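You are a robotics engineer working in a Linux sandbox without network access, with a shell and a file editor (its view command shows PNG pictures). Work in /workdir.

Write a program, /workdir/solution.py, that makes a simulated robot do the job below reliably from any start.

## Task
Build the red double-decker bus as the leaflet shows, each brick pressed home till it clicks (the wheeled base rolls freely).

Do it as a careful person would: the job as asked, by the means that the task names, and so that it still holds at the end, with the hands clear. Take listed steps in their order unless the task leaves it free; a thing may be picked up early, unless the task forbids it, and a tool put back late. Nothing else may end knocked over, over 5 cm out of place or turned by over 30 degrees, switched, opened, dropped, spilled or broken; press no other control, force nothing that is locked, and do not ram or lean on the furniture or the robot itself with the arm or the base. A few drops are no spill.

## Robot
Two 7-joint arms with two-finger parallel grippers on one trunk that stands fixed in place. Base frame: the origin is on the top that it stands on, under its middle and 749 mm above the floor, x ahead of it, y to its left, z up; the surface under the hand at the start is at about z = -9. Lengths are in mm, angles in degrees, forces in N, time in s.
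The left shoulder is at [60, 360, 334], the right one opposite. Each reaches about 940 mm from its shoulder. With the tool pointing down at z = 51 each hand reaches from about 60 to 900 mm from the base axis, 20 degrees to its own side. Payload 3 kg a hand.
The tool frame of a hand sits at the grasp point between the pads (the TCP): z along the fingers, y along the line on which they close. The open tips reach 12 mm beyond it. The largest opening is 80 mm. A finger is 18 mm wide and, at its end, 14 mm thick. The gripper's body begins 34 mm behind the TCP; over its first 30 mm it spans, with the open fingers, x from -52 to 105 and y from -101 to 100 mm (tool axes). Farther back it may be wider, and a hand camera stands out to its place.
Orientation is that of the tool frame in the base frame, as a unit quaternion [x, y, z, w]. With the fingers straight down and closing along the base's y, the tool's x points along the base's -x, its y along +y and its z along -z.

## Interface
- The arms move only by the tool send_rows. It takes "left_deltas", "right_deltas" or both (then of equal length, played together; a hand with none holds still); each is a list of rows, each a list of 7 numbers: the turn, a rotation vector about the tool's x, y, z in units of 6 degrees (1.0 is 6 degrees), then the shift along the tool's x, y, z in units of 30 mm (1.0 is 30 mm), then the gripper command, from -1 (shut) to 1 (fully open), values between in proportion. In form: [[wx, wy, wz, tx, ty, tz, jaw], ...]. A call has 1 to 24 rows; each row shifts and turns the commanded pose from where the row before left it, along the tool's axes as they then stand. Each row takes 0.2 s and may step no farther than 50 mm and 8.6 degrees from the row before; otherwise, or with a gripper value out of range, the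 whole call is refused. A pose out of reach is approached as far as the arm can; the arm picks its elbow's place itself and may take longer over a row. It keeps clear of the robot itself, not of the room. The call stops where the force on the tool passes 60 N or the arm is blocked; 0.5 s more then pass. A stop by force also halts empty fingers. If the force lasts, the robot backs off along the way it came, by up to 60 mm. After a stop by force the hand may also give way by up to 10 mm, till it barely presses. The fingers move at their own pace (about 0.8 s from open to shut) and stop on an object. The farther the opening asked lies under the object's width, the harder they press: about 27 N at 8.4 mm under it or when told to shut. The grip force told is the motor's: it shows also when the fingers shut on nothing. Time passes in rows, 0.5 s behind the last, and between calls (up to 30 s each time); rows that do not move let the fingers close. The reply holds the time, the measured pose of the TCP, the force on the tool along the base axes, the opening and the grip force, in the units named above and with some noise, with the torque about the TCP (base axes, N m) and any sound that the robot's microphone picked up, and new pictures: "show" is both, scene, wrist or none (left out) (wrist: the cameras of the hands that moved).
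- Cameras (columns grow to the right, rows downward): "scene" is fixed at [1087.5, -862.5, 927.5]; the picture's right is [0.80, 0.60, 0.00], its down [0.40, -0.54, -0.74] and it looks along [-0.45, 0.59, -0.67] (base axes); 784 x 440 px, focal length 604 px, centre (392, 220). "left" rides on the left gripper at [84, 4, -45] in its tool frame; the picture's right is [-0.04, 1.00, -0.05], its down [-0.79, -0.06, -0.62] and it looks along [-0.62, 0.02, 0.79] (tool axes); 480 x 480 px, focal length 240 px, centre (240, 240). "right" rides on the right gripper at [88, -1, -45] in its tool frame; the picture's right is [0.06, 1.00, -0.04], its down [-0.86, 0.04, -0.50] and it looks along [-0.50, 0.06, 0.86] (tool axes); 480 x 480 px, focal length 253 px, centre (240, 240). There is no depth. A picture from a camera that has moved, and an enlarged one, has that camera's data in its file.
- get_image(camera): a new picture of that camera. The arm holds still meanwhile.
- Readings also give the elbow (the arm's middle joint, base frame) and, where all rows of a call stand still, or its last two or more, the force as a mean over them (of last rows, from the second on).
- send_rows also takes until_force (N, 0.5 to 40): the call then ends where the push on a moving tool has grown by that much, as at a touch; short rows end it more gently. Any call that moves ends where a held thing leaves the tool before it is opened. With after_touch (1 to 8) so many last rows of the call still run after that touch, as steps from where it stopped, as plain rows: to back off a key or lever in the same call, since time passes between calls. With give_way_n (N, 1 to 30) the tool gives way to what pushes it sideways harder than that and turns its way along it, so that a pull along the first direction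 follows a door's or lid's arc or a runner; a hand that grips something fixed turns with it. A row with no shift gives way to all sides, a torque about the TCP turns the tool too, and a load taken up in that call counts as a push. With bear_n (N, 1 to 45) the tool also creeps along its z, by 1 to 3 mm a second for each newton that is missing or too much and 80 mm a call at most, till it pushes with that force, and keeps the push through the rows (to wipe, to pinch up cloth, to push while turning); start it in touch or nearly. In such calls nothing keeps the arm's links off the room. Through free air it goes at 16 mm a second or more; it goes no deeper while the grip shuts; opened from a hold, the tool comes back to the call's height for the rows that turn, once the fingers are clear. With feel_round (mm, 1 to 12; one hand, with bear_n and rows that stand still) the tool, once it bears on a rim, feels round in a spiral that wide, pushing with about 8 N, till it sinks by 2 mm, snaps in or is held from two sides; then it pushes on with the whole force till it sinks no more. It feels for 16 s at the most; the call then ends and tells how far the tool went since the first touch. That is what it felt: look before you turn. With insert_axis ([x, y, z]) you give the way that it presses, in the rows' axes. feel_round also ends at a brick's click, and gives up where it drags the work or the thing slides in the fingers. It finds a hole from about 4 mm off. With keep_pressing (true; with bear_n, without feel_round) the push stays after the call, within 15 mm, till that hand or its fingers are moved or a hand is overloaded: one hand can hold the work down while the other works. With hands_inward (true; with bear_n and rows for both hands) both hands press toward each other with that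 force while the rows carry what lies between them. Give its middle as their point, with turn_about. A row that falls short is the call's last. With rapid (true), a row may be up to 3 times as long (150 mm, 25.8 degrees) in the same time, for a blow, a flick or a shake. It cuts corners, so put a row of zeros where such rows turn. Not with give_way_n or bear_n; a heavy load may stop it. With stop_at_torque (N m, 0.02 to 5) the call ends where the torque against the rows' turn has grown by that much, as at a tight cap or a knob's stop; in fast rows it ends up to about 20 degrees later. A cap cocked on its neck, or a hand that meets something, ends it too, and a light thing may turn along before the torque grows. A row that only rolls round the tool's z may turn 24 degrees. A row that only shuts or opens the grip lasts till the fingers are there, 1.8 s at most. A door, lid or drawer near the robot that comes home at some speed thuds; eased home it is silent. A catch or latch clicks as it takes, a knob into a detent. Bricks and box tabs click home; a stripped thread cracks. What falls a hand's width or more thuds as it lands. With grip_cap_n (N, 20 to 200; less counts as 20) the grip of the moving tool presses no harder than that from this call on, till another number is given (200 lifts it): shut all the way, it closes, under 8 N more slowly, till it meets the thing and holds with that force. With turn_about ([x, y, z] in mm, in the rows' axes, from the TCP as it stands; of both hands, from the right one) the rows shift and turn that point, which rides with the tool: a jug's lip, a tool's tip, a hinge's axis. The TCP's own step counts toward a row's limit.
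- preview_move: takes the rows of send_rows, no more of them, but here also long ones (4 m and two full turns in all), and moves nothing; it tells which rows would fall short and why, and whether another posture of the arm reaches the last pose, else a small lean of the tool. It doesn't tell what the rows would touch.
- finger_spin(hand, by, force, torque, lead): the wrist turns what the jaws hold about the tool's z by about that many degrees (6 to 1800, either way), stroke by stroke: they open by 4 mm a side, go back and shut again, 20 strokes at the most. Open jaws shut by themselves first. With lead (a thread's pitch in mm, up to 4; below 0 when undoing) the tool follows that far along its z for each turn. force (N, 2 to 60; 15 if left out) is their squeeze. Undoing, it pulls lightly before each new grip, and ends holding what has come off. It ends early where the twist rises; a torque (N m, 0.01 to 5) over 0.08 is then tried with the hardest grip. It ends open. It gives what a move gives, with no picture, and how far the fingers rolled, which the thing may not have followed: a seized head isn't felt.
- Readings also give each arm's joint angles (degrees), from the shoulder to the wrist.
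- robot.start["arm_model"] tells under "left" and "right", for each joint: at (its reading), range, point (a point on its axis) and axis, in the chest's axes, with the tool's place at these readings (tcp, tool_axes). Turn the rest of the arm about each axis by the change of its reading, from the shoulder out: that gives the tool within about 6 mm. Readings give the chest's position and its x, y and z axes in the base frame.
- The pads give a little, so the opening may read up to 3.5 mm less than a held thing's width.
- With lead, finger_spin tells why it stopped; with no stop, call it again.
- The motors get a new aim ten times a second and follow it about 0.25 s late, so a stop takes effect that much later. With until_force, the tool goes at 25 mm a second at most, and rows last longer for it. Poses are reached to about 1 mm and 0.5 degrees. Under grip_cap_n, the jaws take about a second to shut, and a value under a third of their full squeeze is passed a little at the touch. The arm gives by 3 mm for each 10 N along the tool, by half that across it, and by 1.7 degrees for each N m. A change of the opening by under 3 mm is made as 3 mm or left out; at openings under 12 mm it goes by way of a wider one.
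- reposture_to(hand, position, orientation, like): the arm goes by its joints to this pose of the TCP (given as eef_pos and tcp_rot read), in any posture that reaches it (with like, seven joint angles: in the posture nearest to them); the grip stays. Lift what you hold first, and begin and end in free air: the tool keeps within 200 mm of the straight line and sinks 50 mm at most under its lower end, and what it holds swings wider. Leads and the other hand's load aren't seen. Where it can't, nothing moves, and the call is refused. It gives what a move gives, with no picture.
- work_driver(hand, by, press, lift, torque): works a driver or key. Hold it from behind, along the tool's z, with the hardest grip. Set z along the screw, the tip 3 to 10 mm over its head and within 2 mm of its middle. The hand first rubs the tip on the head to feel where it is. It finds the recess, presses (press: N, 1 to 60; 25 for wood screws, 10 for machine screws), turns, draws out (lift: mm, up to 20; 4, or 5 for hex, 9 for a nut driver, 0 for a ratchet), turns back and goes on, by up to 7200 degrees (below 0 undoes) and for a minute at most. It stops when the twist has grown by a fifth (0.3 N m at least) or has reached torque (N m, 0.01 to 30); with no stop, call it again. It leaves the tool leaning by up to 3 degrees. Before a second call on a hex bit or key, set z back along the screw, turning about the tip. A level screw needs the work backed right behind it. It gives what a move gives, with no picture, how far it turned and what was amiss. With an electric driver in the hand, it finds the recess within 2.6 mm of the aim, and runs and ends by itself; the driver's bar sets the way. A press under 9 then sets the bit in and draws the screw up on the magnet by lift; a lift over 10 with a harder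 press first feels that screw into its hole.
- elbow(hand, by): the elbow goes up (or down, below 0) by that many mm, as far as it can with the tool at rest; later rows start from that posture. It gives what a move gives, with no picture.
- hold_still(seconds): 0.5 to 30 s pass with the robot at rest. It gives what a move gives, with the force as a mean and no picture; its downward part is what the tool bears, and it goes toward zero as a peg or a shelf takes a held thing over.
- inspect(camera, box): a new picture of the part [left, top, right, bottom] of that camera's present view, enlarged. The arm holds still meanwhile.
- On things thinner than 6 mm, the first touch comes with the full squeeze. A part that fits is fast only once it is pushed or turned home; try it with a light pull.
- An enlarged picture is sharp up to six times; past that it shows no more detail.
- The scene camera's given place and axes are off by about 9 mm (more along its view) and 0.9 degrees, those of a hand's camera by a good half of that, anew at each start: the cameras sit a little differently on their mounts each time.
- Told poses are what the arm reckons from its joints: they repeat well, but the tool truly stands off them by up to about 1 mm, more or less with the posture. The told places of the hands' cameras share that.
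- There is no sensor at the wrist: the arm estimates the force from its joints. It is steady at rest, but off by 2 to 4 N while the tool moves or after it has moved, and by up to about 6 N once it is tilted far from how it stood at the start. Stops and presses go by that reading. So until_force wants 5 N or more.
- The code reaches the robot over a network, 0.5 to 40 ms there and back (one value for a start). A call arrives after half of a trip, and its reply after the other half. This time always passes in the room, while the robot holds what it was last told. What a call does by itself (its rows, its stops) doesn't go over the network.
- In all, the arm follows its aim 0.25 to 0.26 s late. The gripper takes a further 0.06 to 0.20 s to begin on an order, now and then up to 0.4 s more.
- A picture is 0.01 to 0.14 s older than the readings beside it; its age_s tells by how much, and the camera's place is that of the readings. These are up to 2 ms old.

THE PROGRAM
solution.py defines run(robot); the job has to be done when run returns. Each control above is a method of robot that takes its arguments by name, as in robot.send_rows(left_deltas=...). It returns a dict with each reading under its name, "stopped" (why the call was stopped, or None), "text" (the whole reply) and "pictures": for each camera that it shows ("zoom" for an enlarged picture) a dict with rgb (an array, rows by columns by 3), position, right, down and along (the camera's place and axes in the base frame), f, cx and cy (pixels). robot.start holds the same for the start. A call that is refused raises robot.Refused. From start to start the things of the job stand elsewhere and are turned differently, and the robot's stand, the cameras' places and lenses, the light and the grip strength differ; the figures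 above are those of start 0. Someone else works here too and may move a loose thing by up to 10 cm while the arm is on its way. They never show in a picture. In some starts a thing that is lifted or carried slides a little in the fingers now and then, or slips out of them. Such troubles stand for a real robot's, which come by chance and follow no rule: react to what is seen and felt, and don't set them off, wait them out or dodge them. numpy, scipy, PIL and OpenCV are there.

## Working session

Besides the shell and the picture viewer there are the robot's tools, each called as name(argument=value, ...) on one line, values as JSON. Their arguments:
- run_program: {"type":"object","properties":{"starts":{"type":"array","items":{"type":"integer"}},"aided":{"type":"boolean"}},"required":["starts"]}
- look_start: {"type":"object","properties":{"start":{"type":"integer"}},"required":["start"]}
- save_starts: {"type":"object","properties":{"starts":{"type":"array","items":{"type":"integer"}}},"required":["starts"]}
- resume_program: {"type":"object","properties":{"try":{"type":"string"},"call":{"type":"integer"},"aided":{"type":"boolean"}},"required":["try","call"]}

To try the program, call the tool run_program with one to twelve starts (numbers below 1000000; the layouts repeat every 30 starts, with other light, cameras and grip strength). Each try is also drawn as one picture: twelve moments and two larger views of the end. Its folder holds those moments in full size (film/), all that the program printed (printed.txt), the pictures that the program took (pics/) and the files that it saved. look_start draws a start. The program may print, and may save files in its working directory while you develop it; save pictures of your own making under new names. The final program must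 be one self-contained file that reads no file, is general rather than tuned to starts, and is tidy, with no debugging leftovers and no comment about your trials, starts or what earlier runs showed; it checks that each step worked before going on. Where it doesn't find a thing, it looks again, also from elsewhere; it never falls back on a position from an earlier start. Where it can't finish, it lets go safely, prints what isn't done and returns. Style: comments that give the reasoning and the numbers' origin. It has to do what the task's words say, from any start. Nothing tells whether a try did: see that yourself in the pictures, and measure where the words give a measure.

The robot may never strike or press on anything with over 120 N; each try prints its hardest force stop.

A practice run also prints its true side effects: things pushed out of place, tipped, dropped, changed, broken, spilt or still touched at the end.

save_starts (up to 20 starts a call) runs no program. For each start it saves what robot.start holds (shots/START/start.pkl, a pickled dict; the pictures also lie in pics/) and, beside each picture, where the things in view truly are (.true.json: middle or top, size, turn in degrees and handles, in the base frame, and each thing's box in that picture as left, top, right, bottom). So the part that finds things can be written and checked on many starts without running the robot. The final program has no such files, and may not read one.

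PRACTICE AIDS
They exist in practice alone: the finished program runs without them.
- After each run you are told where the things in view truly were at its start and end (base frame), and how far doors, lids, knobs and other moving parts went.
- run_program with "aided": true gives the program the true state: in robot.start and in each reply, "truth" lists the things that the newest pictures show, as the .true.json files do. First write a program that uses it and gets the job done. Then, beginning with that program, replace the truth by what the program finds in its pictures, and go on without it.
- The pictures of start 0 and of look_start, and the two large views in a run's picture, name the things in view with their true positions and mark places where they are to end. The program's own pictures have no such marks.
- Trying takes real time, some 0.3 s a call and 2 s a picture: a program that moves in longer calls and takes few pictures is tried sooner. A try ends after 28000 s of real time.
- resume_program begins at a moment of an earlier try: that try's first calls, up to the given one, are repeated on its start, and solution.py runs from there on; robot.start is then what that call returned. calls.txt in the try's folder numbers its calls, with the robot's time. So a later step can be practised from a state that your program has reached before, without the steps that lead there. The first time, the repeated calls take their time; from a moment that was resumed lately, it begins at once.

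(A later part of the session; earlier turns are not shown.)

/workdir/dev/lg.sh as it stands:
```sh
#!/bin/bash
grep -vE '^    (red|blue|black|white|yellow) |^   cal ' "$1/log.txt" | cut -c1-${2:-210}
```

run_program(starts=[20,21,22,23,24,25,26,27,28,8,10,16])

```text
start 20: the program ran to its end; ended at 743 s after 491 calls; force stops 0; side effects: none; picture: runs/021_start20/film.png
truly, at the start (base frame, mm): black wheeled base middle [535.0, 79.0, 25.0], turned -9.0 degrees; red two-by-four brick middle [477.0, -171.0, 19.0], turned -109.0 degrees; red two-by-four brick middle [370.0, -111.0, 19.0], turned 171.0 degrees; yellow two-by-two brick middle [483.0, 223.0, 19.0], turned 15.0 degrees; black two-by-two brick middle [594.0, -256.0, 19.0], turned 43.0 degrees; light blue two-by-four brick middle [734.0, 304.0, 19.0], turned -122.0 degrees; light blue two-by-four brick middle [319.0, -296.0, 19.0], turned -135.0 degrees; white two-by-three building plate middle [583.0, -318.0, 12.0], turned -18.0 degrees; white two-by-four building plate middle [521.0, -283.0, 12.0], turned 21.0 degrees; white two-by-three building plate middle [611.0, -156.0, 12.0], turned 94.0 degrees; red two-by-four brick middle [538.0, 320.0, 19.0], turned 163.0 degrees; red two-by-four brick middle [715.0, 227.0, 19.0], turned -150.0 degrees; black two-by-two brick middle [377.0, -248.0, 19.0], turned -131.0 degrees; light blue two-by-four brick middle [458.0, -264.0, 19.0], turned 83.0 degrees; red two-by-two brick middle [402.0, 185.0, 19.0], turned -142.0 degrees; light blue two-by-four brick middle [553.0, -29.0, 19.0], turned -120.0 degrees
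truly, at the end (base frame, mm): black wheeled base middle [510.0, 31.0, 25.0], turned -39.0 degrees; red two-by-four brick middle [498.0, 41.0, 51.0], turned -39.0 degrees; red two-by-four brick middle [547.0, 1.0, 51.0], turned -39.0 degrees; yellow two-by-two brick middle [460.0, 71.0, 51.0], turned -129.0 degrees; black two-by-two brick middle [560.0, -9.0, 70.0], turned -39.0 degrees; light blue two-by-four brick middle [547.0, 1.0, 115.0], turned -39.0 degrees; light blue two-by-four brick middle [473.0, 61.0, 115.0], turned 141.0 degrees; white two-by-three building plate middle [467.0, 66.0, 83.0], turned 141.0 degrees; white two-by-four building plate middle [510.0, 31.0, 83.0], turned 141.0 degrees; white two-by-three building plate middle [554.0, -4.0, 83.0], turned -39.0 degrees; red two-by-four brick middle [547.0, 1.0, 96.0], turned 141.0 degrees; red two-by-four brick middle [498.0, 41.0, 96.0], turned -39.0 degrees; black two-by-two brick middle [460.0, 71.0, 96.0], turned -39.0 degrees; light blue two-by-four brick middle [473.0, 61.0, 70.0], turned 141.0 degrees; red two-by-two brick middle [510.0, 31.0, 115.0], turned 51.0 degrees; light blue two-by-four brick middle [523.0, 21.0, 70.0], turned 141.0 degrees
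Setback: the black 2x10 base isn't where it was
The bus is built.

start 21: the program ran to its end; ended at 869 s after 578 calls; force stops 0; side effects: none; picture: runs/021_start21/film.png
truly, at the start (base frame, mm): black wheeled base middle [421.0, -21.0, 26.0], turned -88.0 degrees; red two-by-four brick middle [508.0, -275.0, 19.0], turned -106.0 degrees; red two-by-four brick middle [489.0, 176.0, 19.0], turned -102.0 degrees; yellow two-by-two brick middle [541.0, -33.0, 19.0], turned -36.0 degrees; black two-by-two brick middle [658.0, 109.0, 19.0], turned 96.0 degrees; light blue two-by-four brick middle [399.0, -291.0, 19.0], turned 80.0 degrees; light blue two-by-four brick middle [573.0, -429.0, 16.0], turned 69.0 degrees; white two-by-three building plate middle [680.0, -387.0, 13.0], turned -155.0 degrees; white two-by-four building plate middle [576.0, -345.0, 13.0], turned 13.0 degrees; white two-by-three building plate middle [676.0, -280.0, 13.0], turned 169.0 degrees; red two-by-four brick middle [629.0, -206.0, 19.0], turned -12.0 degrees; red two-by-four brick middle [552.0, 43.0, 19.0], turned -106.0 degrees; black two-by-two brick middle [540.0, -173.0, 19.0], turned -160.0 degrees; light blue two-by-four brick middle [631.0, -56.0, 19.0], turned 1.0 degrees; red two-by-two brick middle [407.0, -209.0, 19.0], turned -166.0 degrees; light blue two-by-four brick middle [691.0, 253.0, 19.0], turned 137.0 degrees
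truly, at the end (base frame, mm): black wheeled base middle [445.0, -11.0, 26.0], turned -93.0 degrees; red two-by-four brick middle [446.0, 5.0, 96.0], turned -93.0 degrees; red two-by-four brick middle [446.0, 5.0, 51.0], turned -93.0 degrees; yellow two-by-two brick middle [448.0, 53.0, 51.0], turned -92.0 degrees; black two-by-two brick middle [448.0, 53.0, 96.0], turned 87.0 degrees; light blue two-by-four brick middle [443.0, -59.0, 115.0], turned 87.0 degrees; light blue two-by-four brick middle [447.0, 37.0, 115.0], turned 88.0 degrees; white two-by-three building plate middle [447.0, 45.0, 83.0], turned -93.0 degrees; white two-by-four building plate middle [445.0, -11.0, 83.0], turned 87.0 degrees; white two-by-three building plate middle [442.0, -67.0, 83.0], turned -92.0 degrees; red two-by-four brick middle [443.0, -59.0, 96.0], turned 87.0 degrees; red two-by-four brick middle [443.0, -59.0, 51.0], turned 87.0 degrees; black two-by-two brick middle [442.0, -75.0, 70.0], turned 178.0 degrees; light blue two-by-four brick middle [444.0, -27.0, 70.0], turned 88.0 degrees; red two-by-two brick middle [445.0, -11.0, 115.0], turned 178.0 degrees; light blue two-by-four brick middle [447.0, 37.0, 70.0], turned 87.0 degrees
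Setback: the white 2x3 plate isn't where it was
The bus is built.

start 22: the program ran to its end; ended at 844 s after 573 calls; force stops 0; side effects: none; picture: runs/021_start22/film.png
truly, at the start (base frame, mm): black wheeled base middle [523.0, 299.0, 20.0], turned -69.0 degrees; red two-by-four brick middle [502.0, -105.0, 13.0], turned -23.0 degrees; red two-by-four brick middle [404.0, -165.0, 13.0], turned 174.0 degrees; yellow two-by-two brick middle [448.0, -240.0, 13.0], turned -68.0 degrees; black two-by-two brick middle [367.0, -313.0, 13.0], turned 85.0 degrees; light blue two-by-four brick middle [731.0, 380.0, 4.0], turned -83.0 degrees; light blue two-by-four brick middle [552.0, -312.0, 13.0], turned 82.0 degrees; white two-by-three building plate middle [427.0, -87.0, 7.0], turned -49.0 degrees; white two-by-four building plate middle [680.0, -117.0, 7.0], turned 106.0 degrees; white two-by-three building plate middle [594.0, -225.0, 7.0], turned -123.0 degrees; red two-by-four brick middle [658.0, 57.0, 13.0], turned 132.0 degrees; red two-by-four brick middle [525.0, 180.0, 13.0], turned 15.0 degrees; black two-by-two brick middle [447.0, 46.0, 13.0], turned 99.0 degrees; light blue two-by-four brick middle [383.0, -249.0, 13.0], turned -160.0 degrees; red two-by-two brick middle [520.0, -16.0, 13.0], turned 99.0 degrees; light blue two-by-four brick middle [592.0, -158.0, 13.0], turned -30.0 degrees
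truly, at the end (base frame, mm): black wheeled base middle [488.0, 155.0, 20.0], turned -82.0 degrees; red two-by-four brick middle [494.0, 107.0, 90.0], turned -82.0 degrees; red two-by-four brick middle [485.0, 171.0, 90.0], turned -82.0 degrees; yellow two-by-two brick middle [479.0, 218.0, 45.0], turned 8.0 degrees; black two-by-two brick middle [479.0, 218.0, 90.0], turned 98.0 degrees; light blue two-by-four brick middle [490.0, 139.0, 64.0], turned -82.0 degrees; light blue two-by-four brick middle [481.0, 202.0, 109.0], turned 98.0 degrees; white two-by-three building plate middle [496.0, 99.0, 77.0], turned -82.0 degrees; white two-by-four building plate middle [488.0, 155.0, 77.0], turned 98.0 degrees; white two-by-three building plate middle [480.0, 210.0, 77.0], turned -82.0 degrees; red two-by-four brick middle [486.0, 171.0, 45.0], turned 98.0 degrees; red two-by-four brick middle [495.0, 107.0, 45.0], turned -82.0 degrees; black two-by-two brick middle [497.0, 91.0, 64.0], turned 98.0 degrees; light blue two-by-four brick middle [494.0, 107.0, 109.0], turned -82.0 degrees; red two-by-two brick middle [488.0, 155.0, 109.0], turned 98.0 degrees; light blue two-by-four brick middle [481.0, 202.0, 64.0], turned -82.0 degrees
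Setback: the red 2x4 brick isn't where it was
The bus is built.

start 23: the program ran to its end; ended at 488 s after 281 calls; force stops 0; side effects: none; picture: runs/021_start23/film.png
truly, at the start (base frame, mm): black wheeled base middle [475.0, 74.0, 22.0], turned -86.0 degrees; red two-by-four brick middle [696.0, 33.0, 15.0], turned -20.0 degrees; red two-by-four brick middle [644.0, -396.0, 11.0], turned 54.0 degrees; yellow two-by-two brick middle [336.0, -297.0, 15.0], turned -17.0 degrees; black two-by-two brick middle [413.0, -246.0, 15.0], turned -80.0 degrees; light blue two-by-four brick middle [551.0, -148.0, 15.0], turned 164.0 degrees; light blue two-by-four brick middle [671.0, -142.0, 15.0], turned -136.0 degrees; white two-by-three building plate middle [378.0, -125.0, 9.0], turned -130.0 degrees; white two-by-four building plate middle [570.0, -347.0, 9.0], turned 54.0 degrees; white two-by-three building plate middle [616.0, -259.0, 9.0], turned 75.0 degrees; red two-by-four brick middle [734.0, 226.0, 15.0], turned -105.0 degrees; red two-by-four brick middle [485.0, -328.0, 15.0], turned -146.0 degrees; black two-by-two brick middle [542.0, 1.0, 15.0], turned -43.0 degrees; light blue two-by-four brick middle [567.0, 302.0, 15.0], turned -15.0 degrees; red two-by-two brick middle [422.0, 171.0, 15.0], turned 165.0 degrees; light blue two-by-four brick middle [483.0, 251.0, 15.0], turned -50.0 degrees
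truly, at the end (base frame, mm): black wheeled base middle [414.0, -84.0, 22.0], turned 140.0 degrees; red two-by-four brick middle [378.0, -53.0, 47.0], turned 140.0 degrees; red two-by-four brick middle [426.0, -94.0, 47.0], turned -40.0 degrees; yellow two-by-two brick middle [463.0, -126.0, 49.0], turned 50.0 degrees; black two-by-two brick middle [413.0, -246.0, 15.0], turned -80.0 degrees; light blue two-by-four brick middle [551.0, -148.0, 15.0], turned 164.0 degrees; light blue two-by-four brick middle [671.0, -142.0, 15.0], turned -136.0 degrees; white two-by-three building plate middle [378.0, -125.0, 9.0], turned -130.0 degrees; white two-by-four building plate middle [570.0, -347.0, 9.0], turned 54.0 degrees; white two-by-three building plate middle [616.0, -259.0, 9.0], turned 75.0 degrees; red two-by-four brick middle [734.0, 226.0, 15.0], turned -105.0 degrees; red two-by-four brick middle [485.0, -328.0, 15.0], turned -146.0 degrees; black two-by-two brick middle [662.0, -25.0, 15.0], turned -85.0 degrees; light blue two-by-four brick middle [567.0, 302.0, 15.0], turned -15.0 degrees; red two-by-two brick middle [422.0, 171.0, 15.0], turned 165.0 degrees; light blue two-by-four brick middle [483.0, 251.0, 15.0], turned -50.0 degrees
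Setback: the black 2x10 base isn't where it was
Setback: the yellow 2x2 brick met something as it was put down
Setback: the bus isn't to be seen
Setback: the bus isn't to be seen
Setback: the bus isn't to be seen
Setback: the bus isn't to be seen
Setback: the bus isn't to be seen
Setback: the bus isn't to be seen
Not done. Still to be built in: yellow 2x2 brick, black 2x2 brick, blue 2x4 brick, blue 2x4 brick, white 2x3 plate, white 2x4 plate, white 2x3 plate, red 2x4 brick, red 2x4 brick, black 2x2 brick, blue 2x4 brick, red 2x2 brick, blue 2x4 brick, red 2x5 plate, red 2x5 plate

start 24: the program ran to its end; ended at 997 s after 670 calls; force stops 0; side effects: none; picture: runs/021_start24/film.png
truly, at the start (base frame, mm): black wheeled base middle [426.0, 170.0, 23.0], turned -105.0 degrees; red two-by-four brick middle [635.0, -321.0, 13.0], turned -88.0 degrees; red two-by-four brick middle [483.0, -357.0, 16.0], turned 172.0 degrees; yellow two-by-two brick middle [515.0, -133.0, 16.0], turned 70.0 degrees; black two-by-two brick middle [451.0, -181.0, 16.0], turned 68.0 degrees; light blue two-by-four brick middle [538.0, 339.0, 16.0], turned 103.0 degrees; light blue two-by-four brick middle [347.0, -322.0, 16.0], turned 172.0 degrees; white two-by-three building plate middle [355.0, -136.0, 10.0], turned -2.0 degrees; white two-by-four building plate middle [551.0, -356.0, 10.0], turned -93.0 degrees; white two-by-three building plate middle [636.0, -226.0, 10.0], turned -38.0 degrees; red two-by-four brick middle [604.0, -131.0, 16.0], turned -120.0 degrees; red two-by-four brick middle [665.0, 117.0, 16.0], turned -145.0 degrees; black two-by-two brick middle [405.0, 21.0, 16.0], turned 175.0 degrees; light blue two-by-four brick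 middle [306.0, -255.0, 16.0], turned 60.0 degrees; red two-by-two brick middle [469.0, -38.0, 16.0], turned -156.0 degrees; light blue two-by-four brick middle [723.0, 261.0, 16.0], turned 81.0 degrees
truly, at the end (base frame, mm): black wheeled base middle [441.0, 138.0, 23.0], turned -101.0 degrees; red two-by-four brick middle [431.0, 91.0, 93.0], turned -101.0 degrees; red two-by-four brick middle [444.0, 154.0, 93.0], turned -101.0 degrees; yellow two-by-two brick middle [453.0, 201.0, 48.0], turned 79.0 degrees; black two-by-two brick middle [453.0, 201.0, 93.0], turned 79.0 degrees; light blue two-by-four brick middle [437.0, 123.0, 67.0], turned 79.0 degrees; light blue two-by-four brick middle [450.0, 186.0, 112.0], turned -101.0 degrees; white two-by-three building plate middle [430.0, 83.0, 80.0], turned 79.0 degrees; white two-by-four building plate middle [440.0, 138.0, 80.0], turned 79.0 degrees; white two-by-three building plate middle [451.0, 193.0, 80.0], turned -101.0 degrees; red two-by-four brick middle [431.0, 91.0, 48.0], turned -101.0 degrees; red two-by-four brick middle [444.0, 154.0, 48.0], turned -101.0 degrees; black two-by-two brick middle [428.0, 76.0, 67.0], turned 169.0 degrees; light blue two-by-four brick middle [431.0, 91.0, 112.0], turned 79.0 degrees; red two-by-two brick middle [440.0, 138.0, 112.0], turned 169.0 degrees; light blue two-by-four brick middle [450.0, 185.0, 67.0], turned -101.0 degrees
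Setback: the left camera's views of the red 2x4 brick disagree
Setback: the left camera's views of the red 2x4 brick disagree
Setback: the red 2x2 brick isn't where it was
The bus is built.

start 25: the program ran to its end; ended at 586 s after 423 calls; force stops 1, the hardest at 113 N; side effects: none; picture: runs/021_start25/film.png
truly, at the start (base frame, mm): black wheeled base middle [478.0, 28.0, 25.0], turned 104.0 degrees; red two-by-four brick middle [394.0, 69.0, 18.0], turned 116.0 degrees; red two-by-four brick middle [458.0, -351.0, 18.0], turned 53.0 degrees; yellow two-by-two brick middle [619.0, -24.0, 18.0], turned -50.0 degrees; black two-by-two brick middle [720.0, -126.0, 18.0], turned 113.0 degrees; light blue two-by-four brick middle [551.0, 110.0, 18.0], turned 10.0 degrees; light blue two-by-four brick middle [561.0, 257.0, 18.0], turned 159.0 degrees; white two-by-three building plate middle [629.0, -353.0, 12.0], turned 29.0 degrees; white two-by-four building plate middle [470.0, -234.0, 12.0], turned -99.0 degrees; white two-by-three building plate middle [757.0, -252.0, 12.0], turned -22.0 degrees; red two-by-four brick middle [654.0, -134.0, 18.0], turned -64.0 degrees; red two-by-four brick middle [525.0, -171.0, 18.0], turned -17.0 degrees; black two-by-two brick middle [426.0, -25.0, 18.0], turned -135.0 degrees; light blue two-by-four brick middle [558.0, -262.0, 18.0], turned 76.0 degrees; red two-by-two brick middle [503.0, -380.0, 18.0], turned -105.0 degrees; light blue two-by-four brick middle [463.0, 188.0, 18.0], turned -35.0 degrees
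truly, at the end (base frame, mm): black wheeled base middle [447.0, 32.0, 25.0], turned 100.0 degrees; red two-by-four brick middle [456.0, -15.0, 50.0], turned -80.0 degrees; red two-by-four brick middle [458.0, -351.0, 18.0], turned 53.0 degrees; yellow two-by-two brick middle [436.0, 95.0, 50.0], turned 10.0 degrees; black two-by-two brick middle [720.0, -126.0, 18.0], turned 113.0 degrees; light blue two-by-four brick middle [450.0, 17.0, 69.0], turned 100.0 degrees; light blue two-by-four brick middle [562.0, 257.0, 18.0], turned 159.0 degrees; white two-by-three building plate middle [630.0, -353.0, 12.0], turned 29.0 degrees; white two-by-four building plate middle [449.0, 34.0, 86.0], turned -78.0 degrees; white two-by-three building plate middle [457.0, -23.0, 82.0], turned 100.0 degrees; red two-by-four brick middle [654.0, -134.0, 18.0], turned -64.0 degrees; red two-by-four brick middle [445.0, 48.0, 50.0], turned 100.0 degrees; black two-by-two brick middle [459.0, -31.0, 69.0], turned -170.0 degrees; light blue two-by-four brick middle [558.0, -262.0, 18.0], turned 76.0 degrees; red two-by-two brick middle [503.0, -380.0, 18.0], turned -105.0 degrees; light blue two-by-four brick middle [439.0, 80.0, 69.0], turned -80.0 degrees
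Setback: the white 2x4 plate didn't click home
Setback: not to be seen: white 2x4 plate
Not done. Still to be built in: white 2x4 plate, white 2x3 plate, red 2x4 brick, red 2x4 brick, black 2x2 brick, blue 2x4 brick, red 2x2 brick, blue 2x4 brick, red 2x5 plate, red 2x5 plate

start 26: the program ran to its end; ended at 841 s after 560 calls; force stops 0; side effects: none; picture: runs/021_start26/film.png
truly, at the start (base frame, mm): black wheeled base middle [414.0, 270.0, 26.0], turned -90.0 degrees; red two-by-four brick middle [666.0, -186.0, 20.0], turned -110.0 degrees; red two-by-four brick middle [523.0, -314.0, 20.0], turned -45.0 degrees; yellow two-by-two brick middle [431.0, -310.0, 20.0], turned 125.0 degrees; black two-by-two brick middle [471.0, -117.0, 20.0], turned 107.0 degrees; light blue two-by-four brick middle [729.0, 246.0, 20.0], turned -136.0 degrees; light blue two-by-four brick middle [417.0, -199.0, 20.0], turned 85.0 degrees; white two-by-three building plate middle [654.0, -94.0, 14.0], turned -31.0 degrees; white two-by-four building plate middle [591.0, -331.0, 14.0], turned -30.0 degrees; white two-by-three building plate middle [342.0, -213.0, 14.0], turned -104.0 degrees; red two-by-four brick middle [511.0, -46.0, 20.0], turned -69.0 degrees; red two-by-four brick middle [675.0, 25.0, 20.0], turned -51.0 degrees; black two-by-two brick middle [602.0, -16.0, 20.0], turned 166.0 degrees; light blue two-by-four brick middle [545.0, -175.0, 20.0], turned -165.0 degrees; red two-by-two brick middle [414.0, 2.0, 20.0], turned -131.0 degrees; light blue two-by-four brick middle [594.0, 117.0, 20.0], turned 45.0 degrees
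truly, at the end (base frame, mm): black wheeled base middle [487.0, 149.0, 26.0], turned 173.0 degrees; red two-by-four brick middle [439.0, 154.0, 97.0], turned -7.0 degrees; red two-by-four brick middle [503.0, 147.0, 97.0], turned 173.0 degrees; yellow two-by-two brick middle [551.0, 141.0, 52.0], turned 83.0 degrees; black two-by-two brick middle [551.0, 141.0, 97.0], turned -7.0 degrees; light blue two-by-four brick middle [535.0, 143.0, 71.0], turned -7.0 degrees; light blue two-by-four brick middle [535.0, 143.0, 116.0], turned -7.0 degrees; white two-by-three building plate middle [431.0, 155.0, 84.0], turned -7.0 degrees; white two-by-four building plate middle [487.0, 149.0, 84.0], turned 173.0 degrees; white two-by-three building plate middle [543.0, 142.0, 84.0], turned 173.0 degrees; red two-by-four brick middle [503.0, 147.0, 52.0], turned 173.0 degrees; red two-by-four brick middle [439.0, 154.0, 52.0], turned 173.0 degrees; black two-by-two brick middle [424.0, 156.0, 71.0], turned -96.0 degrees; light blue two-by-four brick middle [439.0, 154.0, 116.0], turned -7.0 degrees; red two-by-two brick middle [487.0, 149.0, 116.0], turned -6.0 degrees; light blue two-by-four brick middle [471.0, 151.0, 71.0], turned -7.0 degrees
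Setback: the black 2x10 base slipped out of the fingers
Setback: the black 2x10 base isn't to be seen in the fingers
Setback: the black 2x10 base met something as it was put down
The bus is built.

start 27: the program ran to its end; ended at 709 s after 486 calls; force stops 10, the hardest at 86 N; side effects: bus is still touched; bus is still touched; bus is still touched; picture: runs/021_start27/film.png
truly, at the start (base frame, mm): black wheeled base middle [378.0, 186.0, 27.0], turned 94.0 degrees; red two-by-four brick middle [624.0, -145.0, 21.0], turned -106.0 degrees; red two-by-four brick middle [569.0, 341.0, 21.0], turned 104.0 degrees; yellow two-by-two brick middle [574.0, 264.0, 21.0], turned -92.0 degrees; black two-by-two brick middle [557.0, -119.0, 21.0], turned 82.0 degrees; light blue two-by-four brick middle [507.0, 252.0, 21.0], turned 31.0 degrees; light blue two-by-four brick middle [421.0, -290.0, 21.0], turned -123.0 degrees; white two-by-three building plate middle [687.0, -219.0, 14.0], turned 149.0 degrees; white two-by-four building plate middle [615.0, -76.0, 14.0], turned 38.0 degrees; white two-by-three building plate middle [695.0, -136.0, 14.0], turned -34.0 degrees; red two-by-four brick middle [479.0, -90.0, 21.0], turned 113.0 degrees; red two-by-four brick middle [522.0, -171.0, 21.0], turned 125.0 degrees; black two-by-two brick middle [565.0, 22.0, 21.0], turned 37.0 degrees; light blue two-by-four brick middle [484.0, 170.0, 21.0], turned 165.0 degrees; red two-by-two brick middle [437.0, -170.0, 21.0], turned 109.0 degrees; light blue two-by-four brick middle [553.0, -291.0, 21.0], turned 141.0 degrees
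truly, at the end (base frame, mm): black wheeled base middle [354.0, -468.0, 26.0], turned 1.0 degrees; red two-by-four brick middle [309.0, -465.0, 98.0], turned -179.0 degrees; red two-by-four brick middle [371.0, -466.0, 51.0], turned 1.0 degrees; yellow two-by-two brick middle [419.0, -465.0, 49.0], turned 91.0 degrees; black two-by-two brick middle [421.0, -462.0, 94.0], turned 1.0 degrees; light blue two-by-four brick middle [340.0, -466.0, 71.0], turned 1.0 degrees; light blue two-by-four brick middle [309.0, -464.0, 117.0], turned -179.0 degrees; white two-by-three building plate middle [412.0, -463.0, 81.0], turned -179.0 degrees; white two-by-four building plate middle [356.0, -465.0, 83.0], turned 1.0 degrees; white two-by-three building plate middle [300.0, -466.0, 85.0], turned -179.0 degrees; red two-by-four brick middle [307.0, -467.0, 53.0], turned 1.0 degrees; red two-by-four brick middle [373.0, -464.0, 96.0], turned 1.0 degrees; black two-by-two brick middle [292.0, -467.0, 73.0], turned -89.0 degrees; light blue two-by-four brick middle [404.0, -464.0, 69.0], turned -179.0 degrees; red two-by-two brick middle [357.0, -463.0, 115.0], turned 1.0 degrees; light blue two-by-four brick middle [405.0, -462.0, 114.0], turned 1.0 degrees
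Setback: the red 2x4 brick isn't where it was
Setback: the black 2x10 base isn't where it was
Setback: the right hand didn't get where it was sent (stopped in row 11 (right hand): the force on the tool passed its limit at 86 N (the readings are from after the stop); the commanded pose is now the measured one)
Setback: the right hand didn't get where it was sent (stopped in row 3 (right hand): the force on the tool passed its limit at 73 N (the readings are from after the stop); the commanded pose is now the measured one)
Setback: the right hand didn't get where it was sent (stopped in row 3 (right hand): the force on the tool passed its limit at 76 N (the readings are from after the stop); the commanded pose is now the measured one)
Setback: the right hand didn't get where it was sent (stopped in row 3 (right hand): the force on the tool passed its limit at 68 N (the readings are from after the stop); the commanded pose is now the measured one)
Setback: the right hand didn't get where it was sent (stopped in row 3 (right hand): the force on the tool passed its limit at 72 N (the readings are from after the stop); the commanded pose is now the measured one)
Setback: the right hand didn't get where it was sent (stopped in row 3 (right hand): the force on the tool passed its limit at 71 N (the readings are from after the stop); the commanded pose is now the measured one)
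Setback: the right hand didn't get where it was sent (stopped in row 4 (right hand): the force on the tool passed its limit at 67 N (the readings are from after the stop); the commanded pose is now the measured one)
Setback: the right hand didn't get where it was sent (stopped in row 3 (right hand): the force on the tool passed its limit at 66 N (the readings are from after the stop); the commanded pose is now the measured one)
Setback: the right hand didn't get where it was sent (stopped in row 24 (right hand): the force on the tool passed its limit at 68 N (the readings are from after the stop); the commanded pose is now the measured one)
Not done. Still to be built in: blue 2x4 brick, red 2x5 plate, red 2x5 plate

start 28: the program ran to its end; ended at 756 s after 532 calls; force stops 0; side effects: none; picture: runs/021_start28/film.png
truly, at the start (base frame, mm): black wheeled base middle [488.0, -55.0, 23.0], turned 112.0 degrees; red two-by-four brick middle [506.0, 74.0, 17.0], turned 70.0 degrees; red two-by-four brick middle [625.0, -183.0, 17.0], turned -94.0 degrees; yellow two-by-two brick middle [409.0, -359.0, 17.0], turned -25.0 degrees; black two-by-two brick middle [680.0, -193.0, 17.0], turned 145.0 degrees; light blue two-by-four brick middle [638.0, 249.0, 17.0], turned -70.0 degrees; light blue two-by-four brick middle [482.0, -367.0, 17.0], turned -96.0 degrees; white two-by-three building plate middle [672.0, -373.0, 10.0], turned -139.0 degrees; white two-by-four building plate middle [610.0, -388.0, 10.0], turned 135.0 degrees; white two-by-three building plate middle [492.0, -206.0, 10.0], turned 73.0 degrees; red two-by-four brick middle [651.0, -280.0, 17.0], turned -43.0 degrees; red two-by-four brick middle [648.0, -1.0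, 17.0], turned -120.0 degrees; black two-by-two brick middle [643.0, -73.0, 17.0], turned 46.0 degrees; light blue two-by-four brick middle [451.0, -302.0, 17.0], turned -8.0 degrees; red two-by-two brick middle [428.0, -234.0, 17.0], turned -155.0 degrees; light blue two-by-four brick middle [456.0, 170.0, 17.0], turned -110.0 degrees
truly, at the end (base frame, mm): black wheeled base middle [483.0, -58.0, 23.0], turned 169.0 degrees; red two-by-four brick middle [530.0, -67.0, 93.0], turned 169.0 degrees; red two-by-four brick middle [467.0, -55.0, 49.0], turned -11.0 degrees; yellow two-by-two brick middle [420.0, -45.0, 49.0], turned 79.0 degrees; black two-by-two brick middle [420.0, -45.0, 93.0], turned -101.0 degrees; light blue two-by-four brick middle [436.0, -49.0, 113.0], turned 169.0 degrees; light blue two-by-four brick middle [530.0, -67.0, 113.0], turned 169.0 degrees; white two-by-three building plate middle [428.0, -47.0, 81.0], turned -11.0 degrees; white two-by-four building plate middle [483.0, -58.0, 81.0], turned -11.0 degrees; white two-by-three building plate middle [538.0, -69.0, 81.0], turned -11.0 degrees; red two-by-four brick middle [467.0, -55.0, 93.0], turned -11.0 degrees; red two-by-four brick middle [530.0, -67.0, 49.0], turned 169.0 degrees; black two-by-two brick middle [545.0, -70.0, 68.0], turned -11.0 degrees; light blue two-by-four brick middle [436.0, -48.0, 68.0], turned 169.0 degrees; red two-by-two brick middle [483.0, -58.0, 113.0], turned -11.0 degrees; light blue two-by-four brick middle [498.0, -61.0, 68.0], turned -11.0 degrees
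Setback: the blue 2x4 brick slipped out of the fingers
The bus is built.

start 8: the program ran to its end; ended at 813 s after 562 calls; force stops 0; side effects: none; picture: runs/021_start8/film.png
truly, at the start (base frame, mm): black wheeled base middle [472.0, 137.0, 21.0], turned 94.0 degrees; red two-by-four brick middle [587.0, 268.0, 15.0], turned -169.0 degrees; red two-by-four brick middle [428.0, -155.0, 15.0], turned 89.0 degrees; yellow two-by-two brick middle [565.0, -314.0, 15.0], turned -73.0 degrees; black two-by-two brick middle [366.0, -72.0, 15.0], turned -75.0 degrees; light blue two-by-four brick middle [684.0, 259.0, 15.0], turned 23.0 degrees; light blue two-by-four brick middle [340.0, -262.0, 15.0], turned -128.0 degrees; white two-by-three building plate middle [600.0, -388.0, 8.0], turned 129.0 degrees; white two-by-four building plate middle [512.0, -377.0, 8.0], turned -122.0 degrees; white two-by-three building plate middle [536.0, -115.0, 8.0], turned -60.0 degrees; red two-by-four brick middle [550.0, 55.0, 15.0], turned 160.0 degrees; red two-by-four brick middle [659.0, -100.0, 15.0], turned 97.0 degrees; black two-by-two brick middle [615.0, -172.0, 15.0], turned 179.0 degrees; light blue two-by-four brick middle [432.0, -344.0, 15.0], turned 152.0 degrees; red two-by-two brick middle [576.0, -45.0, 15.0], turned -21.0 degrees; light blue two-by-four brick middle [495.0, -235.0, 15.0], turned 79.0 degrees
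truly, at the end (base frame, mm): black wheeled base middle [469.0, 129.0, 21.0], turned 94.0 degrees; red two-by-four brick middle [473.0, 82.0, 47.0], turned 94.0 degrees; red two-by-four brick middle [468.0, 145.0, 92.0], turned 94.0 degrees; yellow two-by-two brick middle [464.0, 193.0, 47.0], turned 4.0 degrees; black two-by-two brick middle [474.0, 66.0, 66.0], turned -86.0 degrees; light blue two-by-four brick middle [470.0, 113.0, 66.0], turned -86.0 degrees; light blue two-by-four brick middle [473.0, 81.0, 111.0], turned -86.0 degrees; white two-by-three building plate middle [465.0, 185.0, 79.0], turned 94.0 degrees; white two-by-four building plate middle [469.0, 129.0, 79.0], turned -86.0 degrees; white two-by-three building plate middle [473.0, 74.0, 79.0], turned -86.0 degrees; red two-by-four brick middle [468.0, 145.0, 47.0], turned 94.0 degrees; red two-by-four brick middle [473.0, 81.0, 92.0], turned 94.0 degrees; black two-by-two brick middle [464.0, 193.0, 92.0], turned -176.0 degrees; light blue two-by-four brick middle [465.0, 177.0, 111.0], turned -86.0 degrees; red two-by-two brick middle [469.0, 129.0, 111.0], turned 4.0 degrees; light blue two-by-four brick middle [465.0, 177.0, 66.0], turned 94.0 degrees
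Setback: the red 2x4 brick slipped out of the fingers
Setback: the red 2x4 brick slipped out of the fingers
The bus is built.

start 10: the program ran to its end; ended at 1045 s after 743 calls; force stops 0; side effects: none; picture: runs/021_start10/film.png
truly, at the start (base frame, mm): black wheeled base middle [466.0, 54.0, 19.0], turned 2.0 degrees; red two-by-four brick middle [628.0, 333.0, 13.0], turned -179.0 degrees; red two-by-four brick middle [680.0, -213.0, 13.0], turned 105.0 degrees; yellow two-by-two brick middle [689.0, -139.0, 13.0], turned 14.0 degrees; black two-by-two brick middle [602.0, -314.0, 13.0], turned -72.0 degrees; light blue two-by-four brick middle [642.0, 54.0, 13.0], turned 81.0 degrees; light blue two-by-four brick middle [612.0, -220.0, 13.0], turned -71.0 degrees; white two-by-three building plate middle [613.0, -128.0, 6.0], turned -110.0 degrees; white two-by-four building plate middle [712.0, -22.0, 6.0], turned -109.0 degrees; white two-by-three building plate middle [719.0, -333.0, 5.0], turned -173.0 degrees; red two-by-four brick middle [541.0, 226.0, 13.0], turned -102.0 degrees; red two-by-four brick middle [459.0, -273.0, 13.0], turned -166.0 degrees; black two-by-two brick middle [618.0, -55.0, 13.0], turned 81.0 degrees; light blue two-by-four brick middle [425.0, -164.0, 13.0], turned 167.0 degrees; red two-by-two brick middle [551.0, -77.0, 13.0], turned 175.0 degrees; light blue two-by-four brick middle [401.0, 156.0, 13.0], turned 80.0 degrees
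truly, at the end (base frame, mm): black wheeled base middle [516.0, 18.0, 19.0], turned 4.0 degrees; red two-by-four brick middle [532.0, 19.0, 45.0], turned -176.0 degrees; red two-by-four brick middle [532.0, 19.0, 90.0], turned 4.0 degrees; yellow two-by-two brick middle [579.0, 22.0, 45.0], turned -86.0 degrees; black two-by-two brick middle [579.0, 22.0, 90.0], turned -86.0 degrees; light blue two-by-four brick middle [500.0, 17.0, 64.0], turned 4.0 degrees; light blue two-by-four brick middle [563.0, 21.0, 109.0], turned -176.0 degrees; white two-by-three building plate middle [460.0, 14.0, 77.0], turned 4.0 degrees; white two-by-four building plate middle [516.0, 18.0, 77.0], turned -176.0 degrees; white two-by-three building plate middle [571.0, 21.0, 77.0], turned -176.0 degrees; red two-by-four brick middle [468.0, 15.0, 45.0], turned -176.0 degrees; red two-by-four brick middle [468.0, 15.0, 90.0], turned 4.0 degrees; black two-by-two brick middle [452.0, 14.0, 64.0], turned -176.0 degrees; light blue two-by-four brick middle [468.0, 15.0, 109.0], turned -176.0 degrees; red two-by-two brick middle [516.0, 18.0, 109.0], turned 94.0 degrees; light blue two-by-four brick middle [563.0, 21.0, 64.0], turned -176.0 degrees
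Setback: the yellow 2x2 brick slipped out of the fingers
Setback: the blue 2x4 brick slipped out of the fingers
Setback: the red 2x5 plate slipped out of the fingers
Setback: the black 2x10 base isn't to be seen in the fingers
Setback: the black 2x10 base met something as it was put down
The bus is built.

start 16: the program ran to its end; ended at 835 s after 566 calls; force stops 0; side effects: none; picture: runs/021_start16/film.png
truly, at the start (base frame, mm): black wheeled base middle [486.0, 42.0, 20.0], turned -113.0 degrees; red two-by-four brick middle [613.0, 36.0, 13.0], turned -112.0 degrees; red two-by-four brick middle [469.0, -192.0, 13.0], turned 139.0 degrees; yellow two-by-two brick middle [453.0, -326.0, 13.0], turned -14.0 degrees; black two-by-two brick middle [370.0, -260.0, 13.0], turned 52.0 degrees; light blue two-by-four brick middle [602.0, -211.0, 13.0], turned -55.0 degrees; light blue two-by-four brick middle [716.0, 144.0, 13.0], turned 32.0 degrees; white two-by-three building plate middle [656.0, -268.0, 7.0], turned 104.0 degrees; white two-by-four building plate middle [551.0, -307.0, 7.0], turned 39.0 degrees; white two-by-three building plate middle [396.0, -196.0, 7.0], turned -151.0 degrees; red two-by-four brick middle [326.0, -321.0, 13.0], turned -146.0 degrees; red two-by-four brick middle [392.0, -126.0, 13.0], turned 50.0 degrees; black two-by-two brick middle [645.0, -28.0, 13.0], turned -60.0 degrees; light blue two-by-four brick middle [723.0, 79.0, 13.0], turned -134.0 degrees; red two-by-two brick middle [488.0, 247.0, 13.0], turned -152.0 degrees; light blue two-by-four brick middle [769.0, 265.0, 13.0], turned -20.0 degrees
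truly, at the end (base frame, mm): black wheeled base middle [480.0, 37.0, 20.0], turned -115.0 degrees; red two-by-four brick middle [459.0, -6.0, 45.0], turned -115.0 degrees; red two-by-four brick middle [459.0, -6.0, 90.0], turned 65.0 degrees; yellow two-by-two brick middle [507.0, 95.0, 45.0], turned -25.0 degrees; black two-by-two brick middle [506.0, 95.0, 90.0], turned 65.0 degrees; light blue two-by-four brick middle [459.0, -6.0, 110.0], turned -115.0 degrees; light blue two-by-four brick middle [473.0, 23.0, 65.0], turned 65.0 degrees; white two-by-three building plate middle [503.0, 88.0, 77.0], turned 65.0 degrees; white two-by-four building plate middle [480.0, 37.0, 78.0], turned 65.0 degrees; white two-by-three building plate middle [456.0, -13.0, 78.0], turned -115.0 degrees; red two-by-four brick middle [486.0, 52.0, 90.0], turned 65.0 degrees; red two-by-four brick middle [486.0, 52.0, 45.0], turned 65.0 degrees; black two-by-two brick middle [453.0, -21.0, 65.0], turned -25.0 degrees; light blue two-by-four brick middle [500.0, 81.0, 65.0], turned 65.0 degrees; red two-by-two brick middle [479.0, 37.0, 110.0], turned 155.0 degrees; light blue two-by-four brick middle [500.0, 81.0, 110.0], turned 65.0 degrees
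The bus is built.
```

```bash
cd /workdir/dev; ./lg.sh ../runs/021_start27 170 | awk '/^ADD 15/{f=1} f' | head -40
```

```text
ADD 15 blue 2x4 brick [ 554.29 -290.88    9.06] 641.9 cpu 94.57
   straighten [ 26.  15. -17. 138.   9.  29.  40.] [  8.  14.   0. 138.  -0.  28.  47.] [ 0.25  0.03 -0.4   0.09  0.04 -0.1 ]
   examine right blue 2x4 brick mark 0.96 change [ 0.4   0.92 -0.16  0.08  0.11  0.02] z -0.16 tilt 0.13
   hover right yaw 0 lean 0.0 open 40.6 cost -7.25 mark 0.92 [-0.01  0.17  0.2   0.02 -0.25 -0.02]
   shut short 0.0 z 19.1 err [0.29 0.58 0.1 ] 30.8 35.0 [-1.4 -0.8  2.1] 658.5
   load mark 0.83 [-0.15  0.2  -0.08  0.08  0.18  0.12] sd [0.11 0.03 0.06 0.11 0.07 0.07]
   bus mark 0.82 [-0.2  -0.27  0.45  0.07  0.07 -0.12] sd [0.05 0.04 0.15 0.17 0.14 0.1 ] [ 29.  32.  30. 105. -21.  49. -25.]
     stage [-0.08 -0.36 -7.93 -0.01  0.02  0.21]
     press [-0.1  0.8 -0.2] h 7.73 F [-0.8 -0.5  3.1] lead [ 0.1 -0.8 -2.2] [0.   0.06 0.07]
     press [ 0.1  0.1 -0.4] h 7.53 F [-1.7  0.6  6.7] lead [-0.52 -1.4  -4.4 ] [-0.09  0.    0.01]
     press [ 0.   0.  -0.6] h 7.33 F [-0.5  0.7 10.3] lead [-1.1 -1.9 -6.6] [-0.12 -0.01  0.02]
     press [-0.1  0.3 -0.9] h 7.03 F [-0.2  0.3 14.1] lead [-1.46 -2.72 -8.7 ] [-0.05 -0.01  0.04]
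     press [ 0.2 -1.1 -3.3] h 4.63 F [-0.6  0.1 13.9] lead [-2.11 -2.12 -8.7 ] [-0.02 -0.03  0.08]
     press [-0.2 -0.6 -3.5] h 4.43 F [ 1.8  0.6 16.5] lead [ -2.34  -2.33 -10.9 ] [-0.2   0.11  0.1 ]
      heard click 671.6
     press [-0.2 -0.4 -3.5] h 4.43 F [ 0.5  0.9 22.7] lead [ -2.36  -2.57 -13.3 ] [-0.43  0.1   0.13]
     press [ 0.1  0.3 -3.4] h 4.53 F [ 0.   0.8 26.2] lead [ -2.84  -3.44 -15.8 ] [-0.46  0.17  0.13]
     press [ 0.1  0.5 -3.4] h 4.53 F [ 0.3  0.6 31.8] lead [ -3.32  -4.39 -18.2 ] [-0.53  0.25  0.09]
     press [ 0.1 -0.1 -3.5] h 4.43 F [ 0.1  0.5 35.6] lead [ -3.77  -4.71 -20.5 ] [-0.53  0.37  0.05]
     press [-0.1 -0.7 -3.8] h 4.13 F [ 0.6  0.2 37.6] lead [ -4.04  -4.57 -22.6 ] [-0.3   0.16  0.  ]
     press [ 0.1  0.6 -3.8] h 4.13 F [ 0.2 -0.8 43.2] lead [ -4.48  -5.89 -25.  ] [-0.26  0.25  0.  ]
     press [ 0.1 -0.5 -3.8] h 4.13 F [ 1.2 -1.3 46.7] lead [ -4.94  -5.96 -27.4 ] [-0.29  0.16  0.11]
     press [ 0.  -0.5 -3.9] h 4.03 F [ 1.8 -1.5 51.2] lead [ -5.18  -6.32 -29.7 ] [-0.22  0.16  0.12]
   pressed 0 0 click False [-0.11 -1.56 -4.22  0.09 -0.38  0.21] [-3.  -1.   6.6]
   load mark 0.77 [-0.14  0.09 -4.    0.34  0.78  0.29] sd [0.15 0.03 0.08 0.13 0.08 0.07]
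   bus mark 0.07 [ 5.45  1.21 -0.01  0.    0.06  0.36] sd [0.15 0.12 0.36 0.2  0.2  0.27] [ 30.  32.  29. 105. -21.  48. -25.]
   straighten [ 38.  19.  16. 114.  -7.  49.  53.] [ 52.  18.   1. 114.  -1.  48.  49.] [ 0.7   0.16  0.04 -0.11 -0.16 -0.21]
   examine right black 2x10 base mark 0.46 change [ -6.28 -16.42   1.69 -18.47  -2.88   0.89] z 1.73 tilt 18.7
SETBACK 15 the black 2x10 base isn't where it was
      stopped 691.3 stopped in row 11 (right hand): the force on the tool passed its limit at 86 N (the readings are from after th [567.9 129.4 122.8] [-1.   0.6 -3.2] 31
   miss [11.31 -2.46 57.45  0.59  0.06 -0.11] [556.92 129.15  65.23] [46.1 41.3 -2.5 89.4  1.6 48.8 53.9]
SETBACK 15 the right hand didn't get where it was sent (stopped in row 11 (right hand): the force on the tool passed its limit at 86 N (the readings are from after the st
      stopped 693.2 stopped in row 3 (right hand): the force on the tool passed its limit at 73 N (the readings are from after the [578.7 131.2 117.4] [2.8 1.1 3.9] 31.6
   miss [ 8.51 -2.7  51.89  1.06  1.4  -0.02] [571.64 130.37  65.23] [46.  43.  -2.9 87.7  1.1 47.9 53.9]
SETBACK 15 the right hand didn't get where it was sent (stopped in row 3 (right hand): the force on the tool passed its limit at 73 N (the readings are from after the sto
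      stopped 695.0 stopped in row 3 (right hand): the force on the tool passed its limit at 76 N (the readings are from after the [588.  130.  108.8] [-0.2 -1.1 -1. ] 31
   miss [17.76 -3.02 42.91  0.85  1.65 -0.13] [571.64 130.37  65.23] [45.5 44.8 -3.  85.7  0.8 48.  53.7]
SETBACK 15 the right hand didn't get where it was sent (stopped in row 3 (right hand): the force on the tool passed its limit at 76 N (the readings are from after the sto
      stopped 696.7 stopped in row 3 (right hand): the force on the tool passed its limit at 68 N (the readings are from after the [598.4 130.2 108.5] [-0.6 -1.5 -1.5] 31
   miss [14.12 -1.34 42.63  1.02  2.21 -0.13] [586.36 131.59  65.23] [45.1 46.  -3.1 83.8  0.5 48.2 53.4]
```

```bash
cd /workdir/dev; ./lg.sh ../runs/021_start25 170 | awk '/^ADD 8/{f=1} f' | head -40
```

```text
ADD 8 white 2x4 plate [ 470.83 -234.28    7.24] 388.4 cpu 63.73
   straighten [ 34.   9. -16. 151.   6.  21. -68.] [ 17.   8.   0. 151.  -0.  21. -64.] [ 0.16  0.13 -0.04 -0.36 -0.07  0.06]
   examine right white 2x4 plate mark 0.91 change [-0.75 -0.2  -0.26  0.03 -0.04  0.09] z -0.26 tilt 0.05
   hover right yaw 0 lean 0.0 open 40.6 cost -7.25 mark 0.94 [ 0.15 -0.06  0.22 -0.04 -0.07 -0.07]
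      stopped 399.3 stopped in row 10 (right hand): the force on the tool changed by as much as was asked; the commanded pose now  [ 471.6 -235.1   19.3] [0.9 0.6 2.7] 39
   shut short -1.58 z 13.12 err [-0.39  0.01 -0.58] 30.4 42.3 [ 2.  -0.8  0.5] 402.0
   load mark 0.79 [ 0.05 -0.21 -0.06  0.05 -0.19 -0.22] sd [0.18 0.02 0.1  0.12 0.08 0.06]
   bus mark 0.89 [-0.17  0.31  0.42  0.12 -0.13 -0.  ] sd [0.06 0.07 0.13 0.11 0.07 0.07] [ 33.  20.  12. 127.  -8.  34. -50.]
     stage [ 0.94  0.25 -5.91  0.15 -0.14 -0.01]
     stage [-0.55  0.08 -6.42 -0.22  0.32 -0.01]
     press [ 0.   0.2 -2.6] h 3.81 F [-0.4  0.7  0.3] lead [ 0.  -0.2  0.2] [ 0.18 -0.02  0.23]
     press [ 0.1  0.5 -2.7] h 3.71 F [-0.9  1.3  5.7] lead [-0.15 -0.58 -2.1 ] [-0.02 -0.26  0.24]
     press [ 0.1 -0.1 -2.7] h 3.71 F [-1.   1.2  9.7] lead [-0.84 -0.73 -4.5 ] [-0.18  0.02  0.2 ]
     press [ 0.   0.3 -2.7] h 3.71 F [-1.3  1.3 13. ] lead [-1.45 -1.42 -6.9 ] [-0.21 -0.13  0.1 ]
     press [-0.1  0.7 -2.7] h 3.71 F [-1.8  1.1 19.1] lead [-2.01 -2.42 -9.3 ] [ 0.11 -0.03  0.19]
     press [ 0.  -0.1 -2.8] h 3.61 F [-1.3  1.5 22.6] lead [ -2.75  -2.56 -11.6 ] [-0.12 -0.02  0.08]
     press [ 0.  -0.1 -2.8] h 3.61 F [-0.5  1.5 26.3] lead [ -3.42  -2.81 -14.  ] [ 0.17 -0.02  0.  ]
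     press [-0.2  0.7 -2.9] h 3.51 F [-0.7  1.5 32.8] lead [ -3.78  -3.86 -16.3 ] [ 0.1  -0.1  -0.04]
     press [-0.1  0.5 -3. ] h 3.41 F [-2.3  1.3 37.1] lead [ -4.31  -4.55 -18.6 ] [ 0.12 -0.09 -0.03]
     press [-0.1  0.3 -3. ] h 3.41 F [-0.4  1.6 40.2] lead [ -5.01  -5.11 -21.  ] [ 0.13 -0.06 -0.02]
     press [-0.2  0.3 -3.5] h 2.91 F [-1.1  1.1 44.8] lead [ -5.39  -5.67 -22.9 ] [ 0.19 -0.18 -0.1 ]
     press [ 0.3 -0.9 -4.5] h 1.91 F [ 0.4  2.3 46.7] lead [ -6.37  -5.09 -24.3 ] [0.04 0.07 0.01]
     press [-0.1  0.6 -5.3] h 1.11 F [ 2.   1.3 49.2] lead [ -6.67  -6.1  -25.9 ] [ 0.22 -0.28 -0.03]
   pressed 0 0 click False [-1.19 -0.43 -1.42 -0.04  0.17 -0.17] [-2.  -1.4  2.6]
   straighten [  17.   16.   28.  127.  -12.   40. -136.] [  43.   14.    2.  127.   -0.   39. -144.] [-0.29  0.03 -0.06  0.23  0.04  0.24]
   examine right black 2x10 base mark 0.67 change [-0.7  -0.11 -0.1  -0.17  0.17  0.03] z 0.04 tilt 0.25
   marks 0.87 0.81
   CHECK False [ 1.67 -1.09  4.26  0.89  0.14  1.51]
     press [ 0.1  0.1 -1.8] h 4.42 F [0.1 0.4 0.1] lead [-0.1 -0.1 -0.6] [ 0.24 -0.05  0.13]
     press [ 0.2  0.7 -2.3] h 3.92 F [-0.9  0.3  3.6] lead [-0.27 -0.73 -2.5 ] [0.21 0.03 0.14]
     press [ 0.1 -0.3 -2.6] h 3.62 F [1.2 0.8 7.1] lead [-0.94 -0.77 -4.6 ] [0.18 0.08 0.13]
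     press [-0.1  1.  -2.4] h 3.82 F [-0.1 -0.5 12.9] lead [-1.19 -2.24 -7.2 ] [0.27 0.21 0.09]
     press [ 0.1 -0.3 -2.3] h 3.92 F [ 1.6  0.3 16.9] lead [-1.83 -2.31 -9.7 ] [0.23 0.23 0.03]
     press [ 0.   0.2 -2.3] h 3.92 F [ 0.4 -0.1 20.9] lead [ -2.12  -3.05 -12.1 ] [ 0.24  0.25 -0.01]
     press [ 0.   0.4 -2.3] h 3.92 F [ 0.  -0.2 27. ] lead [ -2.58  -3.93 -14.5 ] [0.22 0.29 0.  ]
     press [ 0.2 -1.3 -2.4] h 3.82 F [-0.8  1.  30.7] lead [ -3.29  -3.08 -16.8 ] [0.1  0.28 0.02]
     press [ 0.1  0.3 -2.6] h 3.62 F [-0.2  1.2 36.5] lead [ -3.95  -4.04 -19.  ] [ 0.03  0.23 -0.03]
     press [ 0.   0.6 -2.6] h 3.62 F [-0.4  1.8 41.2] lead [ -4.46  -4.94 -21.4 ] [-0.07  0.26 -0.11]
     press [ 0.   0.4 -2.6] h 3.62 F [ 0.5  2.2 46.3] lead [ -5.02  -5.52 -23.8 ] [-0.12  0.19 -0.1 ]
     press [ 0.   0.5 -2.6] h 3.62 F [-0.9  2.1 50.3] lead [ -5.47  -6.18 -26.2 ] [-0.07  0.16 -0.13]
```

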